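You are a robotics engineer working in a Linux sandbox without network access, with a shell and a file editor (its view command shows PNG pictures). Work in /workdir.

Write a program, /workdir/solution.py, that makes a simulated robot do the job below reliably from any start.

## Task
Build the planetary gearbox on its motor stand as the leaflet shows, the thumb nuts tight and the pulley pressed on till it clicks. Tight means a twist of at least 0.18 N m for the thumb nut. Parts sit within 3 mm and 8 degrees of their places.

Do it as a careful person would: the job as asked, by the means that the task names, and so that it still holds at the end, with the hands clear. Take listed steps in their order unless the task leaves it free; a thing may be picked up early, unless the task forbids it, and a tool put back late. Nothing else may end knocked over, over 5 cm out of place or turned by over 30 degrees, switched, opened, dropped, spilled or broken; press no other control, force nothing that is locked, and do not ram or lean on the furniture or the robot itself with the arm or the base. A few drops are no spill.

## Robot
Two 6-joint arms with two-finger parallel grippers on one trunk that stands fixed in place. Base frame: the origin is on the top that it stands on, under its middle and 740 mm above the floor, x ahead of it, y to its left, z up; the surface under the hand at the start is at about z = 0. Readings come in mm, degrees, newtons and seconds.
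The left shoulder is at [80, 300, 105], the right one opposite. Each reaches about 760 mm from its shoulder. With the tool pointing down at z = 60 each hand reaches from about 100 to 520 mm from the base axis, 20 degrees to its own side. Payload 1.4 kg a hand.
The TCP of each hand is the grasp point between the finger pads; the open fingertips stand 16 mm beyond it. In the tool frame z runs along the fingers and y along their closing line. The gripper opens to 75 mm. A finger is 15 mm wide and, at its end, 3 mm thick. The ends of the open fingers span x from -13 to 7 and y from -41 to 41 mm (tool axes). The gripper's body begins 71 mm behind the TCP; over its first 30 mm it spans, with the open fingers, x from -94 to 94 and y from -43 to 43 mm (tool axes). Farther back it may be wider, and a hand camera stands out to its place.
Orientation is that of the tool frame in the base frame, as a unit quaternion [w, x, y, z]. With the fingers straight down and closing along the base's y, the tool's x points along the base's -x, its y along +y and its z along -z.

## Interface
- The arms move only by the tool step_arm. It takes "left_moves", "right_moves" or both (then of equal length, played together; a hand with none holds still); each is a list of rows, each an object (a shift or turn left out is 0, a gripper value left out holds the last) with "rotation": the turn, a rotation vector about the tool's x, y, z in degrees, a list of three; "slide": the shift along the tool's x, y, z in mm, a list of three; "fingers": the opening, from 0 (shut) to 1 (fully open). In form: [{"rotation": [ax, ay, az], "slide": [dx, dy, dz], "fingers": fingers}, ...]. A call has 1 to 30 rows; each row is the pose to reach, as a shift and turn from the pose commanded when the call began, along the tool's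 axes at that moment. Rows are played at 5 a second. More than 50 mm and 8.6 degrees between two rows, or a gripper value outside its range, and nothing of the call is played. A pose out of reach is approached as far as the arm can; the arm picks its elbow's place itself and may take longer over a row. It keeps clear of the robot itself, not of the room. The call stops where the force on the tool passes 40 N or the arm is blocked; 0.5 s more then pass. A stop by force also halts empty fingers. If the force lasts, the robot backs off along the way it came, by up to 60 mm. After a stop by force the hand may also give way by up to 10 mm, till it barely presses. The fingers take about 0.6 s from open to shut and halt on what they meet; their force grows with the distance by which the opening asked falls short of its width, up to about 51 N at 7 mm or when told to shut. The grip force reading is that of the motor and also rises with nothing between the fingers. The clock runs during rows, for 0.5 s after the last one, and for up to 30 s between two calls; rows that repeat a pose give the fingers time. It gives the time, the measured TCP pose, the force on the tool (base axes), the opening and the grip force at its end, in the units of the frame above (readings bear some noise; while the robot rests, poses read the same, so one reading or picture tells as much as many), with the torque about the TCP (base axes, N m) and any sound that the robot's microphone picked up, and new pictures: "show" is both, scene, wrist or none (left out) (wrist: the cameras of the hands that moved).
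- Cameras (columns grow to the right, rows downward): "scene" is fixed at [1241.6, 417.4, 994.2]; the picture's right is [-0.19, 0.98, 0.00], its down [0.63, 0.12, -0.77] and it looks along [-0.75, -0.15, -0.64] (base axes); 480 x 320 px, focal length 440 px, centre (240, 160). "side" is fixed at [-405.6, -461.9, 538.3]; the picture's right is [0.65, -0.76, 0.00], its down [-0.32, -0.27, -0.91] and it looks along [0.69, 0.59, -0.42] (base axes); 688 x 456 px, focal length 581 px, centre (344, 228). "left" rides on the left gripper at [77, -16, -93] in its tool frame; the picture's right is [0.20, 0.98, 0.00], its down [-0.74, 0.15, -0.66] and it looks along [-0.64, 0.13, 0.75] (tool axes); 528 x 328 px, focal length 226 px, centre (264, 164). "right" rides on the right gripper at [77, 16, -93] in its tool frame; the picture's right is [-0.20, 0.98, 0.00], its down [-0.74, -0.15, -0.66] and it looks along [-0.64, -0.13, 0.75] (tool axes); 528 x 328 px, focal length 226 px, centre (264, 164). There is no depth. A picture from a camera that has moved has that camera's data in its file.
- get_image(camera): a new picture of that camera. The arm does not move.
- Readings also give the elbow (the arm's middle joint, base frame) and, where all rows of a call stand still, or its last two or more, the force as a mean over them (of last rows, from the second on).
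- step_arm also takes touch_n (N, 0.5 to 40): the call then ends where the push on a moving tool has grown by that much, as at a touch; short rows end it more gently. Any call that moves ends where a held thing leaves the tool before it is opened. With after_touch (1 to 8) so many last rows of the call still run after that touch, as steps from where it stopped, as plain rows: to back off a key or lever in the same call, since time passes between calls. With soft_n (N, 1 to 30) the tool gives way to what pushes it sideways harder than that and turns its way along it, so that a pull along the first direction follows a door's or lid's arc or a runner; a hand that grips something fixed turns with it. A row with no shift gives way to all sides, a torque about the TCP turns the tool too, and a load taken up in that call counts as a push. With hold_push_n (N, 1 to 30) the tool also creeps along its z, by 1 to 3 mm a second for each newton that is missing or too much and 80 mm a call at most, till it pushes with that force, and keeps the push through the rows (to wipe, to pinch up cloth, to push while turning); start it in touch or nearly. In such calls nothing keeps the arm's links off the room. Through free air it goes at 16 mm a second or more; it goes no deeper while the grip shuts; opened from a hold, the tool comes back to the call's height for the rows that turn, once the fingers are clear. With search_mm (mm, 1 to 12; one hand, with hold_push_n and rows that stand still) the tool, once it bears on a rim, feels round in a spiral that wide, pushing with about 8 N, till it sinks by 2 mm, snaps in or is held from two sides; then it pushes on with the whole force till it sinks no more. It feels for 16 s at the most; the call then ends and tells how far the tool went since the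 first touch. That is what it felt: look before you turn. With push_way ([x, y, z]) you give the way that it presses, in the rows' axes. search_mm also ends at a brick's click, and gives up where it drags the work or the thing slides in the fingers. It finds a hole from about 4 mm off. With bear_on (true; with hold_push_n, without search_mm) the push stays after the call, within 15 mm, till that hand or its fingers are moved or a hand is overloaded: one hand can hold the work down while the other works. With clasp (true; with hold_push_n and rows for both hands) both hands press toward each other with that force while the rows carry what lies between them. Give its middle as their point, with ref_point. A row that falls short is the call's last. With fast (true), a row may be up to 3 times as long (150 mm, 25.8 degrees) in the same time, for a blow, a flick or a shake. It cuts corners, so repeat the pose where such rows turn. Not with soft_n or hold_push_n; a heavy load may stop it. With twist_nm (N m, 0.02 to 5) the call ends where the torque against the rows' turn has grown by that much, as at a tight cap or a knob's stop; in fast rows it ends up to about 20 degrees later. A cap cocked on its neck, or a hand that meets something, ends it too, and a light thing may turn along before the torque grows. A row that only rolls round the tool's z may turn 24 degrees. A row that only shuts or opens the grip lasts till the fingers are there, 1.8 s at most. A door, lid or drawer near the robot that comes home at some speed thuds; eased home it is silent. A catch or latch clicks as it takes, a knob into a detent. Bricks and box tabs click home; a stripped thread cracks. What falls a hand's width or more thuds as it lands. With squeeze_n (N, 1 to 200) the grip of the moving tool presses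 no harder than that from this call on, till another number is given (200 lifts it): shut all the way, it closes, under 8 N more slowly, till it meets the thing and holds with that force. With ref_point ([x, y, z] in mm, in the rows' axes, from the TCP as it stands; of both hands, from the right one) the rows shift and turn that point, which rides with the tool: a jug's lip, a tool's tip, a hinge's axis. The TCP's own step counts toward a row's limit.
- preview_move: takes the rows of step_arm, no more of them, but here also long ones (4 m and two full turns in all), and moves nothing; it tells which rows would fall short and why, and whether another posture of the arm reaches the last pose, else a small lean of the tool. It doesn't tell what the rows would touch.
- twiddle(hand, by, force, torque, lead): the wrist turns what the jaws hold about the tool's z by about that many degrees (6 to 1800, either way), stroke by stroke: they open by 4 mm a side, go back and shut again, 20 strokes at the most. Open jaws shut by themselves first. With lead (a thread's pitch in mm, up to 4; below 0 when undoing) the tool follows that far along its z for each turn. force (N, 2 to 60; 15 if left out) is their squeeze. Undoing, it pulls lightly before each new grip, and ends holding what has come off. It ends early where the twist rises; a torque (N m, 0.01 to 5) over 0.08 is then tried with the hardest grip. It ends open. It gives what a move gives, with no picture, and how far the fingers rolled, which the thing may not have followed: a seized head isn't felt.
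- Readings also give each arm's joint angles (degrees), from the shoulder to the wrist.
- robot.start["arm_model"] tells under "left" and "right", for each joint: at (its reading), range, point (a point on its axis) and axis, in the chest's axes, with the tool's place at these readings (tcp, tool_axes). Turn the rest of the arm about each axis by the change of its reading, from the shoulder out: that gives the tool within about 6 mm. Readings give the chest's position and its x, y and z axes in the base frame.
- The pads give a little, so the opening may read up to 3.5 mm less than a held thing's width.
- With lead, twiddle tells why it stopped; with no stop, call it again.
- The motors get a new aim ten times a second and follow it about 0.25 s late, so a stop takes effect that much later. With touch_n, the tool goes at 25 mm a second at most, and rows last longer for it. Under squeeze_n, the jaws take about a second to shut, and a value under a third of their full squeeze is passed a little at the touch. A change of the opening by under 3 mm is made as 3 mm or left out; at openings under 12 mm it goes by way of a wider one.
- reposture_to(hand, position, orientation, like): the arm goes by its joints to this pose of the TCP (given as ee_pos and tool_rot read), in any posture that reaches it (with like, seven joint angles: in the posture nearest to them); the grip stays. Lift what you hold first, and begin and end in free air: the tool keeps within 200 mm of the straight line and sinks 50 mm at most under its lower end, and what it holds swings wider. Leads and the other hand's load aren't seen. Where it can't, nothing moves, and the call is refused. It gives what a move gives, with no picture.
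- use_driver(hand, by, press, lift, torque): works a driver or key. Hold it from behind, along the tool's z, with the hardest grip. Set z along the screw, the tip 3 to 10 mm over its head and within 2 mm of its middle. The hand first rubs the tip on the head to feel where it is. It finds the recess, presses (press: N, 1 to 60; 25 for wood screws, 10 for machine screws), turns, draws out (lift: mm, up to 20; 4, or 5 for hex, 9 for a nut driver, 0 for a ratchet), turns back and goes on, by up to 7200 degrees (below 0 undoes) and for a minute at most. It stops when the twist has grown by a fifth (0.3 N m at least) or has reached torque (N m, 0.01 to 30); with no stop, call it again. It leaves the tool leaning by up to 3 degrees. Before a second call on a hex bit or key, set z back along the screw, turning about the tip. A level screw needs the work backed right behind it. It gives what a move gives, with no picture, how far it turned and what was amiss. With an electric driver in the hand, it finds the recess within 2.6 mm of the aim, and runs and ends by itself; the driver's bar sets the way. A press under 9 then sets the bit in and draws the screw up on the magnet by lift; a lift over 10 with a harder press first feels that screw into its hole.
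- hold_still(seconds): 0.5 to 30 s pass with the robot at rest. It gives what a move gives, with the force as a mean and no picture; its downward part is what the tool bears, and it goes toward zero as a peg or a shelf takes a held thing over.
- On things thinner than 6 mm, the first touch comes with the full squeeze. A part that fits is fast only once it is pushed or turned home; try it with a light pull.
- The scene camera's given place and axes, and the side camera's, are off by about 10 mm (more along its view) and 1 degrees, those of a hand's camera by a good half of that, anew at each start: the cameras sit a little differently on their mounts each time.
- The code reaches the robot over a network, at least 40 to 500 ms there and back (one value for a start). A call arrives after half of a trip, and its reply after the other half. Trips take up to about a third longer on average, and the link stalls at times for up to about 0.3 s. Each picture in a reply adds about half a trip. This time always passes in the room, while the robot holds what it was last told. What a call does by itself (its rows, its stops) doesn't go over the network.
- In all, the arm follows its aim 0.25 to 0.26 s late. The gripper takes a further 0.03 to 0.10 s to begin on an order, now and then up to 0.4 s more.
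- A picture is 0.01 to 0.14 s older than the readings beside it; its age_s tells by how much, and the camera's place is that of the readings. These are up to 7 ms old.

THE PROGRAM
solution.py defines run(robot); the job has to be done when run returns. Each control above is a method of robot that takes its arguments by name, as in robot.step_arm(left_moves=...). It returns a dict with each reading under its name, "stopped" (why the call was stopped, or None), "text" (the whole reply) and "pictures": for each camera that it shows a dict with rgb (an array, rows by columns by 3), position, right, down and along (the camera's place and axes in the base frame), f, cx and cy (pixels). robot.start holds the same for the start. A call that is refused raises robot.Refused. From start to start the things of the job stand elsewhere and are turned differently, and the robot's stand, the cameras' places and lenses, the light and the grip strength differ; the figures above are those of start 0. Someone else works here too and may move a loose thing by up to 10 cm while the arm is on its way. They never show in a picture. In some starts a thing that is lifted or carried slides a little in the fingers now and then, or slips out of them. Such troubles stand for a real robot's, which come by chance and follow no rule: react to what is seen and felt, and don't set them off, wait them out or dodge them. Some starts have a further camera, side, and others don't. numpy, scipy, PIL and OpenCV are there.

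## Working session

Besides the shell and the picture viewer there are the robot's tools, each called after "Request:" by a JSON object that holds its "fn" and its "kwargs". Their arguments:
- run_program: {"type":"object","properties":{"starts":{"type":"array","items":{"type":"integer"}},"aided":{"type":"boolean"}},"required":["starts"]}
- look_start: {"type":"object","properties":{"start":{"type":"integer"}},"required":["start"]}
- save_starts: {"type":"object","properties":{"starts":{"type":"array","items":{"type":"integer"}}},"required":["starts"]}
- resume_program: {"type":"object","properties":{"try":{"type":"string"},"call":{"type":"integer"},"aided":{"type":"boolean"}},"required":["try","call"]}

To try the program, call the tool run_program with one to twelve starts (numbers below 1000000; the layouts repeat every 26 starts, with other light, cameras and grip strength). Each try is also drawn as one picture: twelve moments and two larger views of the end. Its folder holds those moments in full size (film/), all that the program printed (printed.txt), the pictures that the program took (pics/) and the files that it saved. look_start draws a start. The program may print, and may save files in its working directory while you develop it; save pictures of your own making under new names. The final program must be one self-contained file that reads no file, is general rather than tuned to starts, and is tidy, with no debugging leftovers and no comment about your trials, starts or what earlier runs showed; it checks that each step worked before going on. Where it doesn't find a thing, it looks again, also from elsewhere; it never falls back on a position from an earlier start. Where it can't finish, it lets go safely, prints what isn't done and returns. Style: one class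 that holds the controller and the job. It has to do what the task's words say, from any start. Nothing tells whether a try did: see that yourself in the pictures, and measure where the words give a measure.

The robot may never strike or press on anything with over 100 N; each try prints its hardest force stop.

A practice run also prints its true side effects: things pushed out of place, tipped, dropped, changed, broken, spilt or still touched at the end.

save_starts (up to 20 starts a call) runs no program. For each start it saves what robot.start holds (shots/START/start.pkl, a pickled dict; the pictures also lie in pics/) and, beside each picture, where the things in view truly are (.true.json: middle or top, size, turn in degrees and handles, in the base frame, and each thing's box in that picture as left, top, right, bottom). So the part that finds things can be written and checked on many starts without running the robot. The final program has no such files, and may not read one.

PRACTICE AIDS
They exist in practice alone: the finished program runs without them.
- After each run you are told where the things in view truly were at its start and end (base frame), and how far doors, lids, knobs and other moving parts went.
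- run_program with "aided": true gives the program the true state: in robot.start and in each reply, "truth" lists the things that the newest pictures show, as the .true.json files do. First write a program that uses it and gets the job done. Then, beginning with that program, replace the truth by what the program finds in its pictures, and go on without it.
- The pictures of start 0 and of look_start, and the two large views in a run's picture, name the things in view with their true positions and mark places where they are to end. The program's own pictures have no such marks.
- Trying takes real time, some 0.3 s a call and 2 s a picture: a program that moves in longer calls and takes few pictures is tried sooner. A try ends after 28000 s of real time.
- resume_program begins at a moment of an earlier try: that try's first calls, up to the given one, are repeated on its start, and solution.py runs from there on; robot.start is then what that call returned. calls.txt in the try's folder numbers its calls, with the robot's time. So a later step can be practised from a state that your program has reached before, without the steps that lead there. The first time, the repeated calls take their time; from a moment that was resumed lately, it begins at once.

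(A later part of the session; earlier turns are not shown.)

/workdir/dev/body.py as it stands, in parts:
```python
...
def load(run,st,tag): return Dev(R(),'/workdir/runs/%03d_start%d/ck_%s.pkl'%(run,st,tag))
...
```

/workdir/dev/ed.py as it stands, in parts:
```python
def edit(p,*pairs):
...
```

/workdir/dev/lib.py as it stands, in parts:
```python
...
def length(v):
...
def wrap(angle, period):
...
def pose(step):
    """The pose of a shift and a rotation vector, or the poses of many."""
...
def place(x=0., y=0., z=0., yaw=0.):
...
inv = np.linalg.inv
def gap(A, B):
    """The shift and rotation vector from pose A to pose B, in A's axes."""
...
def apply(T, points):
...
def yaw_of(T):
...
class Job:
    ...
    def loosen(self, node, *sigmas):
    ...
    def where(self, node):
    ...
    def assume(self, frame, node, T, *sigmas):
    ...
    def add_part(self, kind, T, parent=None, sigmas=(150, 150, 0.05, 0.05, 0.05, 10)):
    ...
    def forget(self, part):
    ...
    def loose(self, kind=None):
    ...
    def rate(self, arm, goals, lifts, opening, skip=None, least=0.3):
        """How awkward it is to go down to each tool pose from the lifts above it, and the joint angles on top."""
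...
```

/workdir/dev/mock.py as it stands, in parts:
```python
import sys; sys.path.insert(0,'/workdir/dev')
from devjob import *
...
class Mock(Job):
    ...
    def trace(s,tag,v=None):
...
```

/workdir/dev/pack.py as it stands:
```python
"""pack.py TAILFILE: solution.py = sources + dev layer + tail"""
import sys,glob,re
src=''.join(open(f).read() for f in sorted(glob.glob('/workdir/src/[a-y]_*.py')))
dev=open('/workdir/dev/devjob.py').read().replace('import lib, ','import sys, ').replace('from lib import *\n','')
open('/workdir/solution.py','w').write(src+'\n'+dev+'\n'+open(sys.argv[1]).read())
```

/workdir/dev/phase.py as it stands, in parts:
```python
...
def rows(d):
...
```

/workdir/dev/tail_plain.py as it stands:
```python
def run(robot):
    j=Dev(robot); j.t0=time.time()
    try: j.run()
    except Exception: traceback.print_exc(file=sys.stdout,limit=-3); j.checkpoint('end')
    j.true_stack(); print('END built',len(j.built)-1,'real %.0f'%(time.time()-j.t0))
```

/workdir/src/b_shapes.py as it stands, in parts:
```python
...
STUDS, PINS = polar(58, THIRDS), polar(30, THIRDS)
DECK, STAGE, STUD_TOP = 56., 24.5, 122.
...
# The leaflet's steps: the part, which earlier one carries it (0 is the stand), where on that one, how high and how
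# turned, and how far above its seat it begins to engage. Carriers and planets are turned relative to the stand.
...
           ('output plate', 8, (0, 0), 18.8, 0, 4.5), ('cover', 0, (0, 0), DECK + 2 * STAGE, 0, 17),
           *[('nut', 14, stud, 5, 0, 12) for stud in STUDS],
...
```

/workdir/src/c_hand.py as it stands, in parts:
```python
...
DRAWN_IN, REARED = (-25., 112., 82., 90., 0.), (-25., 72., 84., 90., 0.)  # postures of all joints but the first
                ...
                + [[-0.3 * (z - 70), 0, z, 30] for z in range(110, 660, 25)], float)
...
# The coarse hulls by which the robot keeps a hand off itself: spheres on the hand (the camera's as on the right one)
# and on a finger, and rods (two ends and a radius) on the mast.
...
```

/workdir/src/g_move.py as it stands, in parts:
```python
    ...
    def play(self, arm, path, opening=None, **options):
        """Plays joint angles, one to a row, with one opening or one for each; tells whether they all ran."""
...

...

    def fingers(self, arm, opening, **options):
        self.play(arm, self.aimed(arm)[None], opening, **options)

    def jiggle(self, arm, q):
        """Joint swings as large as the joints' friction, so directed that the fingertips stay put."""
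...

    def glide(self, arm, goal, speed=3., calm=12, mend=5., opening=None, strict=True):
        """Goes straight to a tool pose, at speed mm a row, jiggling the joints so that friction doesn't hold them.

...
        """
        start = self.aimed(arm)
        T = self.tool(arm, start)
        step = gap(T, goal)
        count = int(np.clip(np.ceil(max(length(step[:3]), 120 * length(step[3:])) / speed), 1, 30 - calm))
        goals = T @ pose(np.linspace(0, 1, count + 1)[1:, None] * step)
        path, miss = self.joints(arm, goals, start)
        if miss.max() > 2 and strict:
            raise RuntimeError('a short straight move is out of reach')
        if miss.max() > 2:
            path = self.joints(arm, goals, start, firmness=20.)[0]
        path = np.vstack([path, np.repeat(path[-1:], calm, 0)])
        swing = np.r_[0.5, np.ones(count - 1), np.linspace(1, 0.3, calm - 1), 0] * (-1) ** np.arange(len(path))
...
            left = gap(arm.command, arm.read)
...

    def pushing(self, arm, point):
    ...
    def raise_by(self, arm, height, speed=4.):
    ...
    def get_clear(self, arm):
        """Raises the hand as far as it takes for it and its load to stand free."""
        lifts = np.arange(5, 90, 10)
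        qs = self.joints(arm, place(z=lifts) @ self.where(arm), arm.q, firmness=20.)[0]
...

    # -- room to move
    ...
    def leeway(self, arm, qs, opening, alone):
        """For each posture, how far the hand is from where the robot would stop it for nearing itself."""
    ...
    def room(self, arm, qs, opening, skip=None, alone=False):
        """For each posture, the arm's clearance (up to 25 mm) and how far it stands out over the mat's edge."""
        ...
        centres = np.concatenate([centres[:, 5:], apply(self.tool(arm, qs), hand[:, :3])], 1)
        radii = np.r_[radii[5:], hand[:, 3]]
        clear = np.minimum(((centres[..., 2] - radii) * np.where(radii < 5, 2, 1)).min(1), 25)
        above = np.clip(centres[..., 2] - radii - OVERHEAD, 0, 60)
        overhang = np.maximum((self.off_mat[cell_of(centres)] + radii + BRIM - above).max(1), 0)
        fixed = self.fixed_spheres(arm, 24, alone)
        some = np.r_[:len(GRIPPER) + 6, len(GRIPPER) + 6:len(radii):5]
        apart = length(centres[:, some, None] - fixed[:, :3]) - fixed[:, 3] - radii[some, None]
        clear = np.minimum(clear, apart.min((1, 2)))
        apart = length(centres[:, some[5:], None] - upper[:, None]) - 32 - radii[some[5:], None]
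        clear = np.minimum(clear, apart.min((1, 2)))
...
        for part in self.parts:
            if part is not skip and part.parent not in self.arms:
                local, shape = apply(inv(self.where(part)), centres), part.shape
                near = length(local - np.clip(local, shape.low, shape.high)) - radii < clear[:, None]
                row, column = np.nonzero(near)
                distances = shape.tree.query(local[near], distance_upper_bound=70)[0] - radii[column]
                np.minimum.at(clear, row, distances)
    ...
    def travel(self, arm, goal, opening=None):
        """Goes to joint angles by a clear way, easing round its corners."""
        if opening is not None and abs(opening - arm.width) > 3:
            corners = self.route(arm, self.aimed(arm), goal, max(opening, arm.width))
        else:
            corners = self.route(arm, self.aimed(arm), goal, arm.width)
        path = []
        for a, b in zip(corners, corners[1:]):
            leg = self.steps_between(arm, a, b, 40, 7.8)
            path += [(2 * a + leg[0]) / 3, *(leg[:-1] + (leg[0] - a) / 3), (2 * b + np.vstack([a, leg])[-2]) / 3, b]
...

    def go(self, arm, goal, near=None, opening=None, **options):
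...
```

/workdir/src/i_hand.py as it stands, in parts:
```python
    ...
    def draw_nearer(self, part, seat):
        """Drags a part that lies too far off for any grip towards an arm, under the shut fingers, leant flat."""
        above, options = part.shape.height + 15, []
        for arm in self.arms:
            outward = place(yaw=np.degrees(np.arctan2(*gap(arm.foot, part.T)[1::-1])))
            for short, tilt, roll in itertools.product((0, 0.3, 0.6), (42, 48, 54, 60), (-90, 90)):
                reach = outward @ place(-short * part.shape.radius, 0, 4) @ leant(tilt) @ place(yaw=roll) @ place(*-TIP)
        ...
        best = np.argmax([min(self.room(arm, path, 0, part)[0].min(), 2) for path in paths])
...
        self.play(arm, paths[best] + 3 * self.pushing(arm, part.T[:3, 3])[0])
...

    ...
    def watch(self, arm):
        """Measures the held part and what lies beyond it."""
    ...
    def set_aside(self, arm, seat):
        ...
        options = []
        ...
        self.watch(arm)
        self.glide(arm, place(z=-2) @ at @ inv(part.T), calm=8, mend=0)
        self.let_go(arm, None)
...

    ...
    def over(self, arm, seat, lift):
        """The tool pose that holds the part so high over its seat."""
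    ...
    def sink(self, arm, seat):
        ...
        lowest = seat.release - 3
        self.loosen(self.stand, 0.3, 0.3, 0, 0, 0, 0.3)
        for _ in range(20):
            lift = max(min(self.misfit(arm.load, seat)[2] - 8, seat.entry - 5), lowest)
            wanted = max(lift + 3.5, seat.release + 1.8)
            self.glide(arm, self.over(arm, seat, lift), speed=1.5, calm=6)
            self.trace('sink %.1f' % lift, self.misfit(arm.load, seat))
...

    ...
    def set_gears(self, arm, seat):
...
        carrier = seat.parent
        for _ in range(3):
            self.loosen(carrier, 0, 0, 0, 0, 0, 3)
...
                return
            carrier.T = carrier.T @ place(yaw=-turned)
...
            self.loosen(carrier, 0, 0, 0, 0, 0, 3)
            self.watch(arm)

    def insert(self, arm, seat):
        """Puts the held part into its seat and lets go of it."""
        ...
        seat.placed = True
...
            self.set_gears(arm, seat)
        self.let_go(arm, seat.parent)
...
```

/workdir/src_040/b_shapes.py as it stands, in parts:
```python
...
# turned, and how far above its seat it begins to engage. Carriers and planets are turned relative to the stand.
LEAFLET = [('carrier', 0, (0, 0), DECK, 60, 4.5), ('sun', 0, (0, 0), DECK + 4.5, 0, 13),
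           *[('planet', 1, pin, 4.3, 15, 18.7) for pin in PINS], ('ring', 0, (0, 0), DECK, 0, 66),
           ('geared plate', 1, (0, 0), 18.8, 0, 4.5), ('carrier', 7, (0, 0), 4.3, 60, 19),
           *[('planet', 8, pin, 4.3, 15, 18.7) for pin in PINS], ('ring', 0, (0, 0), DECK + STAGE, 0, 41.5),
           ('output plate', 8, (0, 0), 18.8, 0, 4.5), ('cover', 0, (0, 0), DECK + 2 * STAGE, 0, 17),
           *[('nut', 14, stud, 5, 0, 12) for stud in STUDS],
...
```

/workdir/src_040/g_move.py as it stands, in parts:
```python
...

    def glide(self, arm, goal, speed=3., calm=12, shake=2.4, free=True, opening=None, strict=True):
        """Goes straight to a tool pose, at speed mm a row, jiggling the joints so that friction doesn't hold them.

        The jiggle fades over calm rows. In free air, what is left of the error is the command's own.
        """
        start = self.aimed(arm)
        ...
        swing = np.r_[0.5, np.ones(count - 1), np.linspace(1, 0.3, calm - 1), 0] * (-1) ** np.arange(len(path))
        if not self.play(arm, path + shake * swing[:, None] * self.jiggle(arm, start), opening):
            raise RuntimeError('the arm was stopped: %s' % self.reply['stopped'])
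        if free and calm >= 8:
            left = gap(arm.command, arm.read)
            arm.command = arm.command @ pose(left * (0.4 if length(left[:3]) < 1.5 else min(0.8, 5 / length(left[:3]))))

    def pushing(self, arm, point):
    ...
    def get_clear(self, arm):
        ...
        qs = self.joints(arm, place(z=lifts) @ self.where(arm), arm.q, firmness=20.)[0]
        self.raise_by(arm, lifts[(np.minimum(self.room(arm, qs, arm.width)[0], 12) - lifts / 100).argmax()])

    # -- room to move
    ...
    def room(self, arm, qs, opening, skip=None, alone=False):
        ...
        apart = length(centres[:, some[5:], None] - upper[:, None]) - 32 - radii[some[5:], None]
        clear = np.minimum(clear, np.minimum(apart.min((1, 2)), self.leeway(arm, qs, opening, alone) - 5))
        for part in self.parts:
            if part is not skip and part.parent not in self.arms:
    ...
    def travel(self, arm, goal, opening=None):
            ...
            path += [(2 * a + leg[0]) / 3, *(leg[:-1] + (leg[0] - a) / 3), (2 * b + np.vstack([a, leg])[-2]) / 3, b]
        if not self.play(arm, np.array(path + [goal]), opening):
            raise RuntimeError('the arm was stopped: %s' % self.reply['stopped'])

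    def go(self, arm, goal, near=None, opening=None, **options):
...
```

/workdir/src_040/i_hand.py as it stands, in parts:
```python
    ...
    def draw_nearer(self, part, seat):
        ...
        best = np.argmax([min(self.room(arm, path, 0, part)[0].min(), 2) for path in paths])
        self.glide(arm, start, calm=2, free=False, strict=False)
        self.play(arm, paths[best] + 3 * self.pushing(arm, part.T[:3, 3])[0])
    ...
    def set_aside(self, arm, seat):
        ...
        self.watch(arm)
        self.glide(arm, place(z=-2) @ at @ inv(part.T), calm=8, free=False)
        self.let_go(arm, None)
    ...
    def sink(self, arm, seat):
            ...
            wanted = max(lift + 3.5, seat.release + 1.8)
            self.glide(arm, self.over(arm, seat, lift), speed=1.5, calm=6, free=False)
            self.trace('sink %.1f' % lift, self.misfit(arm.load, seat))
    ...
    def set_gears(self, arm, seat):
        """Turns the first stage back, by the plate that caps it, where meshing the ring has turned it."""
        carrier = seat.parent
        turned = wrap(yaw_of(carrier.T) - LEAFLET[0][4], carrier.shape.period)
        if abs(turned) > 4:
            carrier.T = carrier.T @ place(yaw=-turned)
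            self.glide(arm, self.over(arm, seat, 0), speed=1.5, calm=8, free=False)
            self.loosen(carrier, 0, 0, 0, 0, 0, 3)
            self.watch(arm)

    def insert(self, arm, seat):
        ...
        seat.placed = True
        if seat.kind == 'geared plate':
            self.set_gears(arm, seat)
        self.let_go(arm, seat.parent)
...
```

```bash
cd /workdir; grep -n "free=False\|free=True" src/*.py | cut -c1-150; cat > /tmp/e1.py <<'E'
import sys; sys.path.insert(0,'/workdir/dev')
from ed import edit
edit('c_hand.py',
("# The coarse hulls by which","FOOT = np.array([48., 98., 62.])  # half the size of the box round an arm's foot, and its height\n# The coarse hulls by which"))
edit('g_move.py',
("""    def fingers(self, arm, opening, **options):""",
"""    def play_all(self, arm, path, opening, **options):
        if not self.play(arm, path, opening, **options):
            raise RuntimeError('the %s arm was held up: %s' % (arm.side, self.reply['stopped'] or 'out of reach'))

    def fingers(self, arm, opening, **options):"""),
("""shake=2.4, free=True, opening=None, strict=True):""","""mend=5., opening=None, strict=True):"""),
("""        The jiggle fades over calm rows. In free air, what is left of the error is the command's own.
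""","""        The jiggle fades over calm rows. In free air, what is left of the error is the command's own, and up to
        mend mm of it are made good.
"""),
("""        if not self.play(arm, path + shake * swing[:, None] * self.jiggle(arm, start), opening):
            raise RuntimeError('the arm was stopped: %s' % self.reply['stopped'])
        if free and calm >= 8:
            left = gap(arm.command, arm.read)
            arm.command = arm.command @ pose(left * (0.4 if length(left[:3]) < 1.5 else min(0.8, 5 / length(left[:3]))))
""","""        self.play_all(arm, path + 2.4 * swing[:, None] * self.jiggle(arm, start), opening)
        if mend and calm >= 8:
            left = gap(arm.command, arm.read)
            size = length(left[:3])
            arm.command = arm.command @ pose(left * (0.4 if size < 1.5 else min(0.8, mend / size)))
"""),
("""        self.raise_by(arm, lifts[(np.minimum(self.room(arm, qs, arm.width)[0], 12) - lifts / 100).argmax()])
""","""        clear = np.minimum(self.room(arm, qs, arm.width)[0], 12)
        best = (clear - lifts / 100).argmax()
        self.glide(arm, place(z=lifts[best]) @ self.where(arm), 4, calm=8, mend=20 * (clear[best] > 5), strict=False)
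"""),
("""        clear = np.minimum(clear, np.minimum(apart.min((1, 2)), self.leeway(arm, qs, opening, alone) - 5))
""","""        clear = np.minimum(clear, apart.min((1, 2)))
        for angles in qs, qs + arm.zeros.angles:
            clear = np.minimum(clear, self.leeway(arm, angles, opening, alone) - 5)
        for foot in self.arms:
            local = apply(inv(foot.base.T), centres)
            clear = np.minimum(clear, (length(local - np.clip(local, -FOOT, FOOT)) - radii).min(1))
"""),
("""        if not self.play(arm, np.array(path + [goal]), opening):
            raise RuntimeError('the arm was stopped: %s' % self.reply['stopped'])
""","""        self.play_all(arm, np.array(path + [goal]), opening)
"""))
edit('i_hand.py',
("self.glide(arm, start, calm=2, free=False, strict=False)","self.glide(arm, start, calm=2, strict=False)"),
("@ at @ inv(part.T), calm=8, free=False)","@ at @ inv(part.T), calm=8, mend=0)"),
("speed=1.5, calm=6, free=False)","speed=1.5, calm=6)"),
('''        """Turns the first stage back, by the plate that caps it, where meshing the ring has turned it."""
        carrier = seat.parent
        turned = wrap(yaw_of(carrier.T) - LEAFLET[0][4], carrier.shape.period)
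        if abs(turned) > 4:
            carrier.T = carrier.T @ place(yaw=-turned)
            self.glide(arm, self.over(arm, seat, 0), speed=1.5, calm=8, free=False)
            self.loosen(carrier, 0, 0, 0, 0, 0, 3)
            self.watch(arm)
''','''        """Turns a carrier back to its place by the part just set on it, so that all gears mesh evenly."""
        carrier = seat.parent
        for _ in range(3):
            self.loosen(carrier, 0, 0, 0, 0, 0, 3)
            self.assume(carrier, arm.load, seat.T, 0.5, 0.5, 90, 90, 90, 90)
            turned = wrap(yaw_of(self.where(carrier)) - yaw_of(self.stand.T) - CARRIER_TURN, carrier.shape.period)
            self.trace('carrier turned %.1f' % turned)
            if abs(turned) < (2 if seat.kind == 'planet' else 3):
                return
            carrier.T = carrier.T @ place(yaw=-turned)
            if seat.kind == 'planet':
                seat.T = seat.T @ place(yaw=wrap(PLANET_TURN - yaw_of(seat.T), arm.load.shape.period))
            self.glide(arm, self.over(arm, seat, 0.3), speed=1.5, calm=10, mend=0)
            self.loosen(carrier, 0, 0, 0, 0, 0, 3)
            self.watch(arm)
'''),
("        if seat.kind == 'geared plate':\n            self.set_gears","        if seat.kind in ('planet', 'geared plate'):\n            self.set_gears"))
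edit('b_shapes.py',
("DECK, STAGE, STUD_TOP = 56., 24.5, 122.\n","DECK, STAGE, STUD_TOP = 56., 24.5, 122.\nCARRIER_TURN, PLANET_TURN = 60, 15\n"),
("""LEAFLET = [('carrier', 0, (0, 0), DECK, 60, 4.5), ('sun', 0, (0, 0), DECK + 4.5, 0, 13),
           *[('planet', 1, pin, 4.3, 15, 18.7) for pin in PINS], ('ring', 0, (0, 0), DECK, 0, 66),
           ('geared plate', 1, (0, 0), 18.8, 0, 4.5), ('carrier', 7, (0, 0), 4.3, 60, 19),
           *[('planet', 8, pin, 4.3, 15, 18.7) for pin in PINS], ('ring', 0, (0, 0), DECK + STAGE, 0, 41.5),
""","""LEAFLET = [('carrier', 0, (0, 0), DECK, CARRIER_TURN, 4.5), ('sun', 0, (0, 0), DECK + 4.5, 0, 13),
           *[('planet', 1, pin, 4.3, PLANET_TURN, 18.7) for pin in PINS], ('ring', 0, (0, 0), DECK, 0, 66),
           ('geared plate', 1, (0, 0), 18.8, 0, 4.5), ('carrier', 7, (0, 0), 4.3, CARRIER_TURN, 19),
           *[('planet', 8, pin, 4.3, PLANET_TURN, 18.7) for pin in PINS], ('ring', 0, (0, 0), DECK + STAGE, 0, 41.5),
"""))
E
python3 /tmp/e1.py; grep -n "free=\|shake" src/*.py dev/mock.py | cut -c1-150; cat dev/mock.py | head -80
```

```text
src/g_move.py:60:    def glide(self, arm, goal, speed=3., calm=12, shake=2.4, free=True, opening=None, strict=True):
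src/i_hand.py:64:        self.glide(arm, start, calm=2, free=False, strict=False)
src/i_hand.py:183:        self.glide(arm, place(z=-2) @ at @ inv(part.T), calm=8, free=False)
src/i_hand.py:281:            self.glide(arm, self.over(arm, seat, lift), speed=1.5, calm=6, free=False)
src/i_hand.py:309:            self.glide(arm, self.over(arm, seat, 0), speed=1.5, calm=8, free=False)
src/d_vision.py:13:                  centre=np.array([picture['cx'], picture['cy']]) - 0.5, free=np.ones(image.shape[:2], bool),
dev/mock.py:48:        Job.sink(s,arm,seat); s.glide(arm,s.over(arm,seat,seat.release),free=False)
import sys; sys.path.insert(0,'/workdir/dev')
from devjob import *
import glob
from scipy.spatial import ConvexHull
def layout(st):
    seen=[]
    for f in glob.glob('/workdir/shots/%d/pics/*.true.json'%st):
        for t in json.load(open(f))['things']:
            if t['name']!='leaflet' and not any(t['name']==u['name'] and t['centre']==u['centre'] for u in seen): seen.append(t)
    return truth_parts(seen)
class Robot:
    class Refused(Exception): pass
    def __init__(s,st):
        s.start=pickle.load(open('/workdir/shots/%d/start.pkl'%st,'rb')); s.r={k:v for k,v in s.start.items() if k not in('pictures','arm_model')}; s.t=0; s.n=0
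    def step_arm(s,**k):
        j=s.j; r=dict(s.r); s.n+=1
        for a in j.arms:
            rows=k.get(a.side+'_moves')
            if not rows: continue
            assert len(rows)<=30; s.t+=0.2*len(rows)+0.9
            T0=a.command; prev=T0; q=a.q
            for row in rows:
                T=T0@pose(np.r_[row['slide'],np.radians(row['rotation'])]); g=gap(prev,T); prev=T; m=3 if k.get('fast') else 1
                assert length(g[:3])<=50*m and np.degrees(length(g[3:]))<=8.6*m
                q=solve_joints(a,T,q,a.low-12,a.high+5,rounds=2)[0]
            if s.stuck: T=a.read; q=a.q
            x,y,z,w=Rotation.from_matrix(T[:3,:3]).as_quat(); r[a.side+'_ee_pos']=T[:3,3]; r[a.side+'_tool_rot']=[w,x,y,z]
            r[a.side+'_joint angles']=np.r_[q[:2],0,q[2:]]; r[a.side+'_moment']=[0,0,0.6]
            if 'fingers' in rows[-1]: r[a.side+'_width']=max(rows[-1]['fingers']*75,s.grip if rows[-1]['fingers']==0 else 0)
        r['stopped']=None; r['heard']='snap' if s.stuck else None; s.r=r; return r
    grip=0; stuck=False
class Mock(Job):
    def look(s,arm,view=None): return list(s.parts)
    def trace(s,tag,v=None):
        if tag.startswith('strokes'): s.log.append(tag[8:])
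    def grasp(s,plan):
        s.robot.grip=plan.hold.width-1; s.log.append('%s:%s%d%s%s'%(plan.part.kind[:4],plan.arm.side[0],plan.hold.tilt[np.argmin(length(gap(plan.T,plan.hold.T)))],'' if plan.direct else '*','(%.0f)'%plan.cost if plan.cost>12 else '')); Job.grasp(s,plan)
    def press(s,arm,goal):
        s.glide(arm,goal); s.robot.stuck=True
        try: return Job.press(s,arm,goal)
        finally: s.robot.stuck=False; arm.command=arm.read
    def tighten(s,plan):
        p=s.pushing; s.pushing=lambda a,f:(np.zeros(6),1)
        try: return Job.tighten(s,plan)
        finally: del s.pushing
    def look_elsewhere(s,*a,**k): return False
    def sink(s,arm,seat):
        Job.sink(s,arm,seat); s.glide(arm,s.over(arm,seat,seat.release),free=False)
    def push_home(s,seat):
        Job.push_home(s,seat)
def make(st,seed=0):
    rb=Robot(st); j=Mock(rb); rb.j=j; j.log=[]; L=layout(st); rng=np.random.default_rng(seed+st)
    for n,T,_ in L:
        p=j.add_part(n,T,None,(.1,.1,.05,.05,.05,.1))
        if n=='stand': j.stand=p
    pts=np.array([T[:2,3] for _,T,_ in L]+[a.foot[:2,3] for a in j.arms]); H=ConvexHull(pts).equations
    d=(GRID[...,:2]@H[:,:2].T+H[:,2]).max(-1); j.off_mat=d-110; j.mat=j.off_mat<0; j.sharpness[:]=1
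    for kind,shape in j.shapes.items():
        while len(j.loose(kind))<shape.count:
            c=GRID[d<10]; c=c[rng.integers(len(c))]
            if all(length(c-p.T[:3,3])>p.shape.radius+shape.radius+35 for p in j.parts) and length(c)>100 and 110<min(length(c-a.foot[:3,3]) for a in j.arms)<620: j.add_part(kind,place(*c),None,(.1,.1,.05,.05,.05,.1))
    for a in j.arms: j.play(a,j.steps_between(a,a.q,np.r_[a.q[0],DRAWN_IN],20,5),14)
    j.built=[j.stand]; return j
if __name__=='__main__':
    for st in map(int,sys.argv[1:]):
        t0=time.time(); j=make(st)
        try:
            while len(j.built)<=19 and j.next_step(): pass
            j.withdraw()
        except Exception as e: traceback.print_exc(file=sys.stdout,limit=-2) if not isinstance(e,RuntimeError) else print('FAILED',e)
        print('== layout',st,'built',len(j.built)-1,'sim %.0f calls %d cpu %.0f'%(j.robot.t,j.robot.n,time.time()-t0),' '.join(j.log),flush=True)
```

```bash
cd /workdir; sed -i 's/seat.release),free=False)/seat.release),mend=0)/' dev/mock.py; cat > /tmp/e2.py <<'E'
import sys; sys.path.insert(0,'/workdir/dev')
from ed import edit
edit('i_hand.py',
('''        carrier = seat.parent
        for _ in range(3):
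            self.loosen(carrier, 0, 0, 0, 0, 0, 3)
            self.assume(carrier, arm.load, seat.T, 0.5, 0.5, 90, 90, 90, 90)
''','''        carrier, spins = seat.parent, seat.kind == 'planet'
        for _ in range(3):
            self.assume(carrier, arm.load, seat.T, 0.5, 0.5, 90, 90, 90, 90 if spins else 1)
'''),
("(2 if seat.kind == 'planet' else 3)","(2 if spins else 3)"),
("            if seat.kind == 'planet':\n                seat.T","            if spins:\n                seat.T"),
("""        self.loosen(self.stand, 0.3, 0.3, 0, 0, 0, 0.3)
""","""        self.loosen(self.stand, 0.3, 0.3, 0, 0, 0, 0.3)
        if seat.parent.kind == 'carrier':
            self.loosen(seat.parent, 0.3, 0.3, 0, 0, 0, 3)
"""))
E
python3 /tmp/e2.py; cat > /tmp/feas.py <<'E'
import sys; sys.path.insert(0,'/workdir/dev')
from body import *
j=load(40,37,'fail1'); kind=sys.argv[1]
for p in j.loose():
    if p is not j.stand: j.forget(p)
j.off_mat[:]=-200
for a in j.arms: a.q=np.r_[0,REARED]
part=j.add_part(kind,place(),None); hold=j.holds[kind][0]; r=part.shape.radius
print(kind,'x down from -90 to 210; y from -460 to 60')
for x in range(-90,211,20):
    row=''
    for y in range(-460,61,20):
        d=np.array([x-60,y+300]); plate=length(d-np.clip(d,(-36,-100),(36,100)))
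        if plate<r+3 or length(np.array([x,y]))<55+r: row+='  '; continue
        part.T=place(x,y,0,17)
        c=min(j.rate(arm,part.T@hold.T,(0,hold.depth+20),hold.opening,part)[0].min() for arm in j.arms[::-1][:1+(y>-260)])
        row+=' X' if not np.isfinite(c) else ' .' if c<6 else ' o'
    print('%4d'%x,row,flush=True)
E
(OMP_NUM_THREADS=1 python3 /tmp/feas.py nut > /tmp/f_nut.txt &) ; OMP_NUM_THREADS=1 timeout 550 python3 /tmp/feas.py planet; cat /tmp/f_nut.txt
```

```text
planet x down from -90 to 210; y from -460 to 60
 -90  . . . . . . . . . . . . . . . . . . . . . . . o . . .
 -70  . . . . . . . . . . . . . . . . . . . . . . X   X . .
 -50  . . . . . . . . . . . . . . . . . . . . .           .
 -30  . . . . . X X . . . . . . . . . . . . .              
 -10  . . . . X X X X X X X X . . . . . . . .              
  10  . . .                       . . . . . .              
  30  . .                           . . . . .              
  50  . .                           . . . . . .           .
  70  . .                           . . . . . . . .   . . .
  90  . .                           . . . . . . . . . . . .
 110  . . .                       . . . . . . . . . . . . .
 130  . . . . . X X X X o . . . . . . . . . . . . . . . . .
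 150  . . . . . . . . . . . . . . . . . . . . . . . . . . .
 170  . . . . . . . . . . . . . . . . . . . . . . . . . . .
 190  . . . . . . . . . . . . . . . . . . . . . . . . . . .
 210  . . . . . . . . . . . . . . . . . . . . . . . . . . .
nut x down from -90 to 210; y from -460 to 60
 -90  . . . . . . . . . . . . . . . . . . . . . . . o . . .
 -70  . . . . . . . . . . . . . . . . . . . . . . X X X . .
 -50  . . . . . . . . . . . . . . . . . . . . .           .
 -30  . . . . . . . . . . . . . . . . . . . .              
 -10  . . . . . o X X X X X X . . . . . . . .              
  10  . . .                       . . . . . .              
  30  . . .                       o . . . . .              
  50  . . o                       X . . . . . .           .
  70  . . .                       . . . . . . . . . . . . .
  90  . . .                       . . . . . . . . . . . . .
 110  . . .                       . . . . . . . . . . . . .
 130  . . . . . . X o X . . . . . . . . . . . . . . . . . .
 150  . . . . . . . . . . . . . . . . . . . . . . . . . . .
 170  . . . . . . . . . . . . . . . . . . . . . . . . . . .
 190  . . . . . . . . . . . . . . . . . . . . . . . . . . .
```

```bash
cd /workdir; (OMP_NUM_THREADS=1 python3 dev/mock.py 11 19 21 > /tmp/m1.txt 2>&1 &) ; OMP_NUM_THREADS=1 python3 dev/mock.py 8 20 25; sleep 20; cat /tmp/m1.txt; grep -H "^Step\|^Squar\|^Draw\|^Find\|^Giving\|^Not done" runs/039_*/printed.txt runs/040_*/printed.txt | grep -v "_start37" | sed 's/runs.//; s/.printed.txt//' | cut -c1-150
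```

```text
== layout 8 built 19 sim 1373 calls 472 cpu 90 carr:r30 sun:l0(12) plan:l0 plan:r0 plan:r0 ring:r10 gear:l0 carr:l45*(17) carr:l0 plan:r0 plan:r-15 plan:r-36* plan:l0 ring:l10 outp:l20 cove:r0 nut:l0 left tilt 10 span 220 nut:r0 right tilt 10 span 220 nut:l10 left tilt 10 span 210 bear:r10 pull:l-15
== layout 20 built 19 sim 1321 calls 463 cpu 55 carr:l0 sun:r20 plan:l0 plan:l0 plan:l0 ring:l10 gear:l0 carr:l0 plan:l10 plan:r0* plan:l0 plan:r20 ring:l10 outp:l0 cove:r30 nut:l10 left tilt 10 span 140 nut:l0 left tilt 10 span 220 nut:r-15 left tilt 10 span 215 bear:l10 pull:l10
== layout 25 built 19 sim 1287 calls 455 cpu 63 carr:l0 sun:l10 plan:l0 plan:l0 plan:r20 ring:l10 gear:l0 carr:l0 plan:r20 plan:r20 plan:r20 ring:l10 outp:l10 cove:l30 nut:l10 left tilt 10 span 205 nut:l-15 left tilt 20 span 130 nut:r30 left tilt 10 span 220 bear:l10 pull:l10
== layout 11 built 19 sim 1283 calls 456 cpu 59 carr:l0 sun:r10 plan:l0 plan:l0 plan:l10 ring:l10 gear:l0 carr:l0 plan:r-15 plan:r20 plan:r20 ring:l10 outp:r20 cove:r20 nut:l10 left tilt 10 span 140 nut:l0 left tilt 10 span 220 nut:r10 left tilt 10 span 190 bear:l10 pull:l10
== layout 19 built 19 sim 1334 calls 480 cpu 50 carr:l10 sun:l20 plan:l10 plan:l0 plan:l10 ring:l10 gear:l0 carr:l20 plan:l10 plan:l10 plan:r0* plan:l10 ring:l10 outp:l10 cove:l10 nut:l10 left tilt 10 span 200 nut:l10 left tilt 10 span 190 nut:l20 left tilt 20 span 115 bear:r0* bear:l10 pull:l10
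== layout 21 built 19 sim 1310 calls 463 cpu 63 carr:l0 sun:r20 plan:l0 plan:l0 plan:l10 ring:l10 gear:l0 carr:l10 plan:l10 plan:l0 plan:l20 ring:l10 outp:l10 cove:r30 nut:l-15 left tilt 20 span 120 nut:l10 left tilt 10 span 215 nut:r-15 left tilt 10 span 185 bear:r30 pull:l10
039_start30:Step 12 (ring): the arm was stopped: stopped in row 5 (left hand): the held thing left the tool; the commanded pose is now the measured on
039_start34:Step 11 (planet): the planet was out of reach.
039_start34:Step 11 (planet): the planet was out of reach.
039_start40:Step 1 (carrier): the carrier is not where it was seen.
039_start42:Step 2 (sun): the sun is not where it was seen.
039_start44:Step 14 (cover): the fingers did not take the cover as planned.
039_start49:Step 2 (sun): the sun does not go into its seat.
039_start49:Step 2 (sun): the sun does not go into its seat.
039_start49:Step 2 (sun): the sun does not go into its seat.
039_start49:Step 2 (sun): the sun does not go into its seat.
039_start49:Step 2 (sun): the sun does not go into its seat.
039_start49:Step 2 (sun): the sun does not go into its seat.
039_start49:Step 2 (sun): the sun does not go into its seat.
039_start49:Step 2 (sun): the sun does not go into its seat.
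039_start49:Not done: sun, planet, planet, planet, ring, geared plate, carrier, planet, planet, planet, ring, output plate, cover, nut, nut, nut, bear
039_start50:Step 12 (ring): the arm was stopped: stopped in row 4 (left hand): the held thing left the tool; the commanded pose is now the measured on
040_start49:Step 7 (geared plate): the geared plate is not where it was seen.
040_start49:Step 8 (carrier): the carrier was out of reach.
040_start52:Step 1 (carrier): the carrier is not where it was seen.
040_start54:Step 13 (output plate): the arm was stopped: stopped in row 7 (left hand): the held thing left the tool; the commanded pose is now the mea
040_start62:Step 1 (carrier): the arm was stopped: stopped in row 8 (left hand): the held thing left the tool; the commanded pose is now the measured 
040_start62:Step 17 (nut): the nut is not seen between the fingers.
040_start62:Step 18 (bearing): the fingers did not get down round the bearing.
040_start62:Step 18 (bearing): the bearing is not where it was seen.
040_start65:Step 11 (planet): the planet cannot be seated as it is held.
040_start65:Step 11 (planet): the planet cannot be seated as it is held.
040_start69:Step 16 (nut): the nut is not seen between the fingers.
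040_start69:Step 17 (nut): the stroke round the nut was stopped: stopped in row 8 (left hand): the held thing left the tool; the commanded pose is now
```

```bash
cd /workdir; for d in 039_start30 039_start50 040_start54 040_start62; do echo == $d; grep -B4 -A9 -m1 "left the tool" runs/$d/printed.txt | grep -v TRUE | cut -c1-330; done; grep -l "left the tool" runs/03[4-8]*/printed.txt
```

```text
== 039_start30
   #404 t=862 step_arm {'head pan, tilt': [8.0, 58.0]}
   #405 t=862 step_arm {'head pan, tilt': [8.0, 58.0]}
   #407 t=865 step_arm {'head pan, tilt': [8.0, 58.0]}
    width 8.8 inhand [-0.47 -0.66  0.27 -0.12  0.15  0.6 ]
   #408 t=868 step_arm {'stopped': 'stopped in row 5 (left hand): the held thing left the tool; the commanded pose is now the measured one', 'head pan, tilt': [8.0, 58.0], 'stopped in row 5 (left hand)': 'the held thing left the tool; the commanded pose is now the measured one'}
== fail1 call 408 t=868 real 1396 cpu 104
Step 12 (ring): the arm was stopped: stopped in row 5 (left hand): the held thing left the tool; the commanded pose is now the measured one.
   #409 t=869 step_arm {'head pan, tilt': [8.0, 58.0]}
   #410 t=870 step_arm {'head pan, tilt': [8.0, 58.0]}
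   #411 t=871 step_arm {'head pan, tilt': [8.0, 58.0]}
   #412 t=872 step_arm {'head pan, tilt': [8.0, 58.0]}
   #414 t=877 step_arm {'head pan, tilt': [8.0, 58.0]}
   #415 t=878 step_arm {'head pan, tilt': [8.0, 58.0]}
== 039_start50
== 11 call 317 t=744 real 1369 cpu 80
  grasp ring left at [475. 251.] cost 3.2 tilt 20 direct True q [  5.  19.  99.  47. 106.  44.]
    width 9.4 inhand [-0.78 -0.22  0.07 -0.12  0.25  0.13]
   #327 t=769 step_arm {'stopped': 'stopped in row 4 (left hand): the held thing left the tool; the commanded pose is now the measured one', 'stopped in row 4 (left hand)': 'the held thing left the tool; the commanded pose is now the measured one'}
== fail1 call 327 t=769 real 1390 cpu 85
Step 12 (ring): the arm was stopped: stopped in row 4 (left hand): the held thing left the tool; the commanded pose is now the measured one.
  grasp ring left at [460. 259.] cost 3.1 tilt 20 direct True q [  4.  16. 103.  46. 106.  41.]
    width 9.4 inhand [-0.14 -0.17 -0.34  0.04  0.03  0.01]
    #348 line up [-0.93  0.76 42.79  0.24  0.32  0.15] true [-0.07  0.93 42.5   0.  ]
    #350 line up [-1.25 -0.35 43.61 -0.17  0.11 -0.08] true [-0.46 -0.43 43.5   0.  ]
    #352 line up [ 1.39 -0.03 43.57  0.04  0.1   0.26] true [ 2.65  0.15 43.5   0.  ]
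    #354 line up [-0.65  0.36 45.8   0.08  0.16  0.11] true [ 0.41  0.05 45.5   0.  ]
== 040_start54
   #375 t=837 step_arm {'head pan, tilt': [3.6, 55.8]}
   #376 t=838 step_arm {'head pan, tilt': [3.6, 55.8]}
   #378 t=841 step_arm {'head pan, tilt': [3.6, 55.8]}
    width 13.0 inhand [ 1.92 -0.52  0.58 -0.1  -0.36 -0.01]
   #379 t=844 step_arm {'stopped': 'stopped in row 7 (left hand): the held thing left the tool; the commanded pose is now the measured one', 'head pan, tilt': [3.6, 55.8], 'stopped in row 7 (left hand)': 'the held thing left the tool; the commanded pose is now the measured one'}
== fail1 call 379 t=844 real 2188 cpu 98
Step 13 (output plate): the arm was stopped: stopped in row 7 (left hand): the held thing left the tool; the commanded pose is now the measured one.
   #380 t=845 step_arm {'head pan, tilt': [3.6, 55.8]}
   #381 t=846 step_arm {'head pan, tilt': [3.6, 55.8]}
   #382 t=847 step_arm {'head pan, tilt': [3.6, 55.8]}
   #383 t=848 step_arm {'head pan, tilt': [3.6, 55.8]}
   #385 t=853 step_arm {'head pan, tilt': [3.6, 55.8]}
   #386 t=854 step_arm {'head pan, tilt': [3.6, 55.8]}
== 040_start62
20 bear(349,-147)[3 -] carr(386,432)[8 -1] carr(433,545)[9 -1] cove(480,-91)[5 -0] gear(278,617)[9 -0] nut(155,-95) nut(363,-19) nut(494,-291) outp(275,480)[8 -0] plan(126,140)[4 -] plan(175,-10)[3 -] plan(260,122)[5 -] plan(267,-132)[2 -] plan(269,24)[3 -] plan(345,-281)[3 -] pull(412,-376) ring(208,356)[7 -1] ring(401,280)[7 -
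== survey call 24 t=61 real 48 cpu 10
  grasp carrier left at [387. 433.] cost 1.1 tilt 10 direct True q [-16.  24.  94.  62.  86. -55.]
   #33 t=83 step_arm {'stopped': 'stopped in row 8 (left hand): the held thing left the tool; the commanded pose is now the measured one', 'stopped in row 8 (left hand)': 'the held thing left the tool; the commanded pose is now the measured one'}
== fail1 call 33 t=83 real 65 cpu 14
Step 1 (carrier): the arm was stopped: stopped in row 8 (left hand): the held thing left the tool; the commanded pose is now the measured one.
  grasp carrier left at [434. 547.] cost 1.6 tilt 10 direct True q [-29.  47.  56.  73.  89. -32.]
    width 60.4 inhand [ 0.43  0.9  -0.07  0.2   0.06  0.08]
    #52 line up [0.37 0.24 5.94 0.22 0.29 0.01] true [ 0.02 -0.57  5.    0.  ]
    #53 sink -2.1 [ 0.23  1.17  5.08  0.54 -0.57  0.4 ] 
    #54 wriggle [ 0.42 -0.5   0.61 -0.41  0.17 -0.24] 
    #55 sink -3.0 [-0.64  0.4   0.71  0.06 -0.24 -0.02] 
runs/036_start29/printed.txt
runs/036_start45/printed.txt
runs/036_start47/printed.txt
```

```bash
cd /workdir; grep -B12 -A22 "did not get down round the bearing" runs/040_start62/printed.txt | grep -v TRUE | cut -c1-250; grep -B8 -A12 -m1 "cannot be seated" runs/040_start65/printed.txt | grep -v TRUE | cut -c1-250
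```

```text
    #784 twists [0.0, -0.16, 0.03, 0.14, 0.25, 0.41] friction [0.38 0.32 0.27 0.21 0.15 0.2  0.25 0.31 0.37]  true [([367.0, 118.0, 61.0], -95.0, 0)]
  KNEE 0 3.5:0.04 7.0:0.06 11.6:0.06
  KNEE 1 0.3:0.31 0.9:0.42 2.8:0.49 4.5:0.57
== 17 call 803 t=1552 real 7196 cpu 183
    #810 settle [-1.62  0.84 -2.01  0.09 -0.3   0.07] 
  grasp bearing left at [ 346. -147.] cost 4.0 tilt 20 direct True q [57. 64. 27. 73. 93. -1.]
    #812 down [-4.52  0.75 -4.63 -0.13 -0.83  0.17] 
    #813 down [-4.58 -1.24 -4.24 -0.13 -0.81  0.01] 
== fail3 call 813 t=1574 real 7210 cpu 183
Step 18 (bearing): the fingers did not get down round the bearing.
== fail4 call 819 t=1584 real 7219 cpu 184
Step 18 (bearing): the bearing is not where it was seen.
    #829 settle [ 5.21 -3.55  6.5   0.72  0.73 -0.36] 
    #831 settle [-0.41  0.06  1.23 -0.07  0.14 -0.54] 
  grasp bearing left at [ 334. -138.] cost 4.6 tilt 20 direct True q [ 56.  59.  36.  73.  82. -36.]
    width 30.0 inhand [-0.03 -0.51  2.31 -0.15 -0.05 -0.21]
    #840 line up [ 0.04  1.03 24.46  0.57  0.11  0.05] true [-0.04  0.71 24.   -1.21]
    #842 line up [-0.72  0.19 26.55  0.22  0.09 -0.14] true [-0.87  0.15 26.   -1.41]
    #843 sink 18.6 [ 1.08 -2.85 24.67 -1.23 -0.29  0.19] 
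    #844 wriggle [ 0.03  2.03 19.27  1.22  0.12 -0.64] 
    #845 sink 15.0 [ 0.44 -0.72 15.4  -0.23 -0.05  0.06] 
    #846 seen [ 0.2  -0.62 15.56 -0.22 -0.07 -0.13] true [ 0.25 -1.51 15.   -1.39]
    #850 free [-0.04  0.28  5.21 -2.71 -0.99 -0.07] true [-0.31 -0.68  3.   -1.35]
   look 310 BAD ['planet 0.24 c1.00 s0 e0.2 x1.5']
    #857 press [2.3, -2.7, 19.5] [375.  116.2 135.6]  
    #858 press [-0.5, 0.7, 24.4] [373.5 116.  131.3]  
    #859 press [1.7, -1.4, 32.6] [373.6 116.5 130.9]  
    #860 press [-2.8, 1.6, 33.8] [373.6 116.8 130.9]  
    #861 press [-1.9, 0.8, 37.8] [373.4 116.8 130.9]  
   look 311 BAD ['planet 0.27 c1.00 s4 e0.2 x1.3']
    #864 pushed [-0.02  0.01  0.07 -0.13 -0.14  0.  ] true [-0.31 -0.68  0.   -1.26]
    #334 seen [-0.28 -0.47 -0.09 -0.13 -0.1   0.08] true [-0.35 -0.94  0.7  -0.38]
    #338 free [-0.48 -0.59  0.25 -0.07  0.05 -0.13] true [-0.35 -0.94  0.7  -0.38]
== 10 call 338 t=785 real 1468 cpu 95
  grasp planet right at [ -44. -178.] cost 6.5 tilt 15 direct True q [127.   4. 126.  66.  90.   5.]
    width 32.7 inhand [ 0.08  0.37 -0.69  0.18 -0.1   0.16]
== fail1 call 348 t=810 real 1503 cpu 98
Step 11 (planet): the planet cannot be seated as it is held.
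== fail2 call 350 t=812 real 1507 cpu 98
Step 11 (planet): the planet cannot be seated as it is held.
  grasp planet left at [139.  12.] cost 1.0 tilt 10 direct True q [ 74.   9. 114.  50.  90.  -2.]
    width 32.7 inhand [-0.65  0.16  0.59  0.13  0.22 -0.07]
    #375 line up [ 0.69 -0.4  20.68 -0.19  0.07 -0.15] true [ 1.05 -1.04 20.7  -0.29]
    #377 line up [-0.65 -0.72 21.21 -0.06  0.13 -0.01] true [-0.35 -1.21 21.7  -0.29]
    #379 line up [-0.52 -0.07 21.89 -0.06  0.12  0.07] true [ 0.27 -0.42 22.7  -0.29]
    #380 sink 13.7 [ 1.89  2.41 18.64  0.66 -0.62  0.16] 
    #381 wriggle [-1.37 -2.   14.43 -0.43  0.67 -0.47] 
    #382 sink 6.4 [-0.13 -0.08  6.92 -0.05  0.08  0.08] 
    #383 sink -1.1 [ 1.34  0.27  0.21  0.08 -0.26 -0.16] 
```

```bash
cd /workdir; rm -rf src_042; cp -r src src_042; python3 dev/pack.py dev/tail_plain.py; python3 -m py_compile solution.py; df -h /workdir | tail -1
```

```text
/dev/vda        252G   23G   59G  29% /
```

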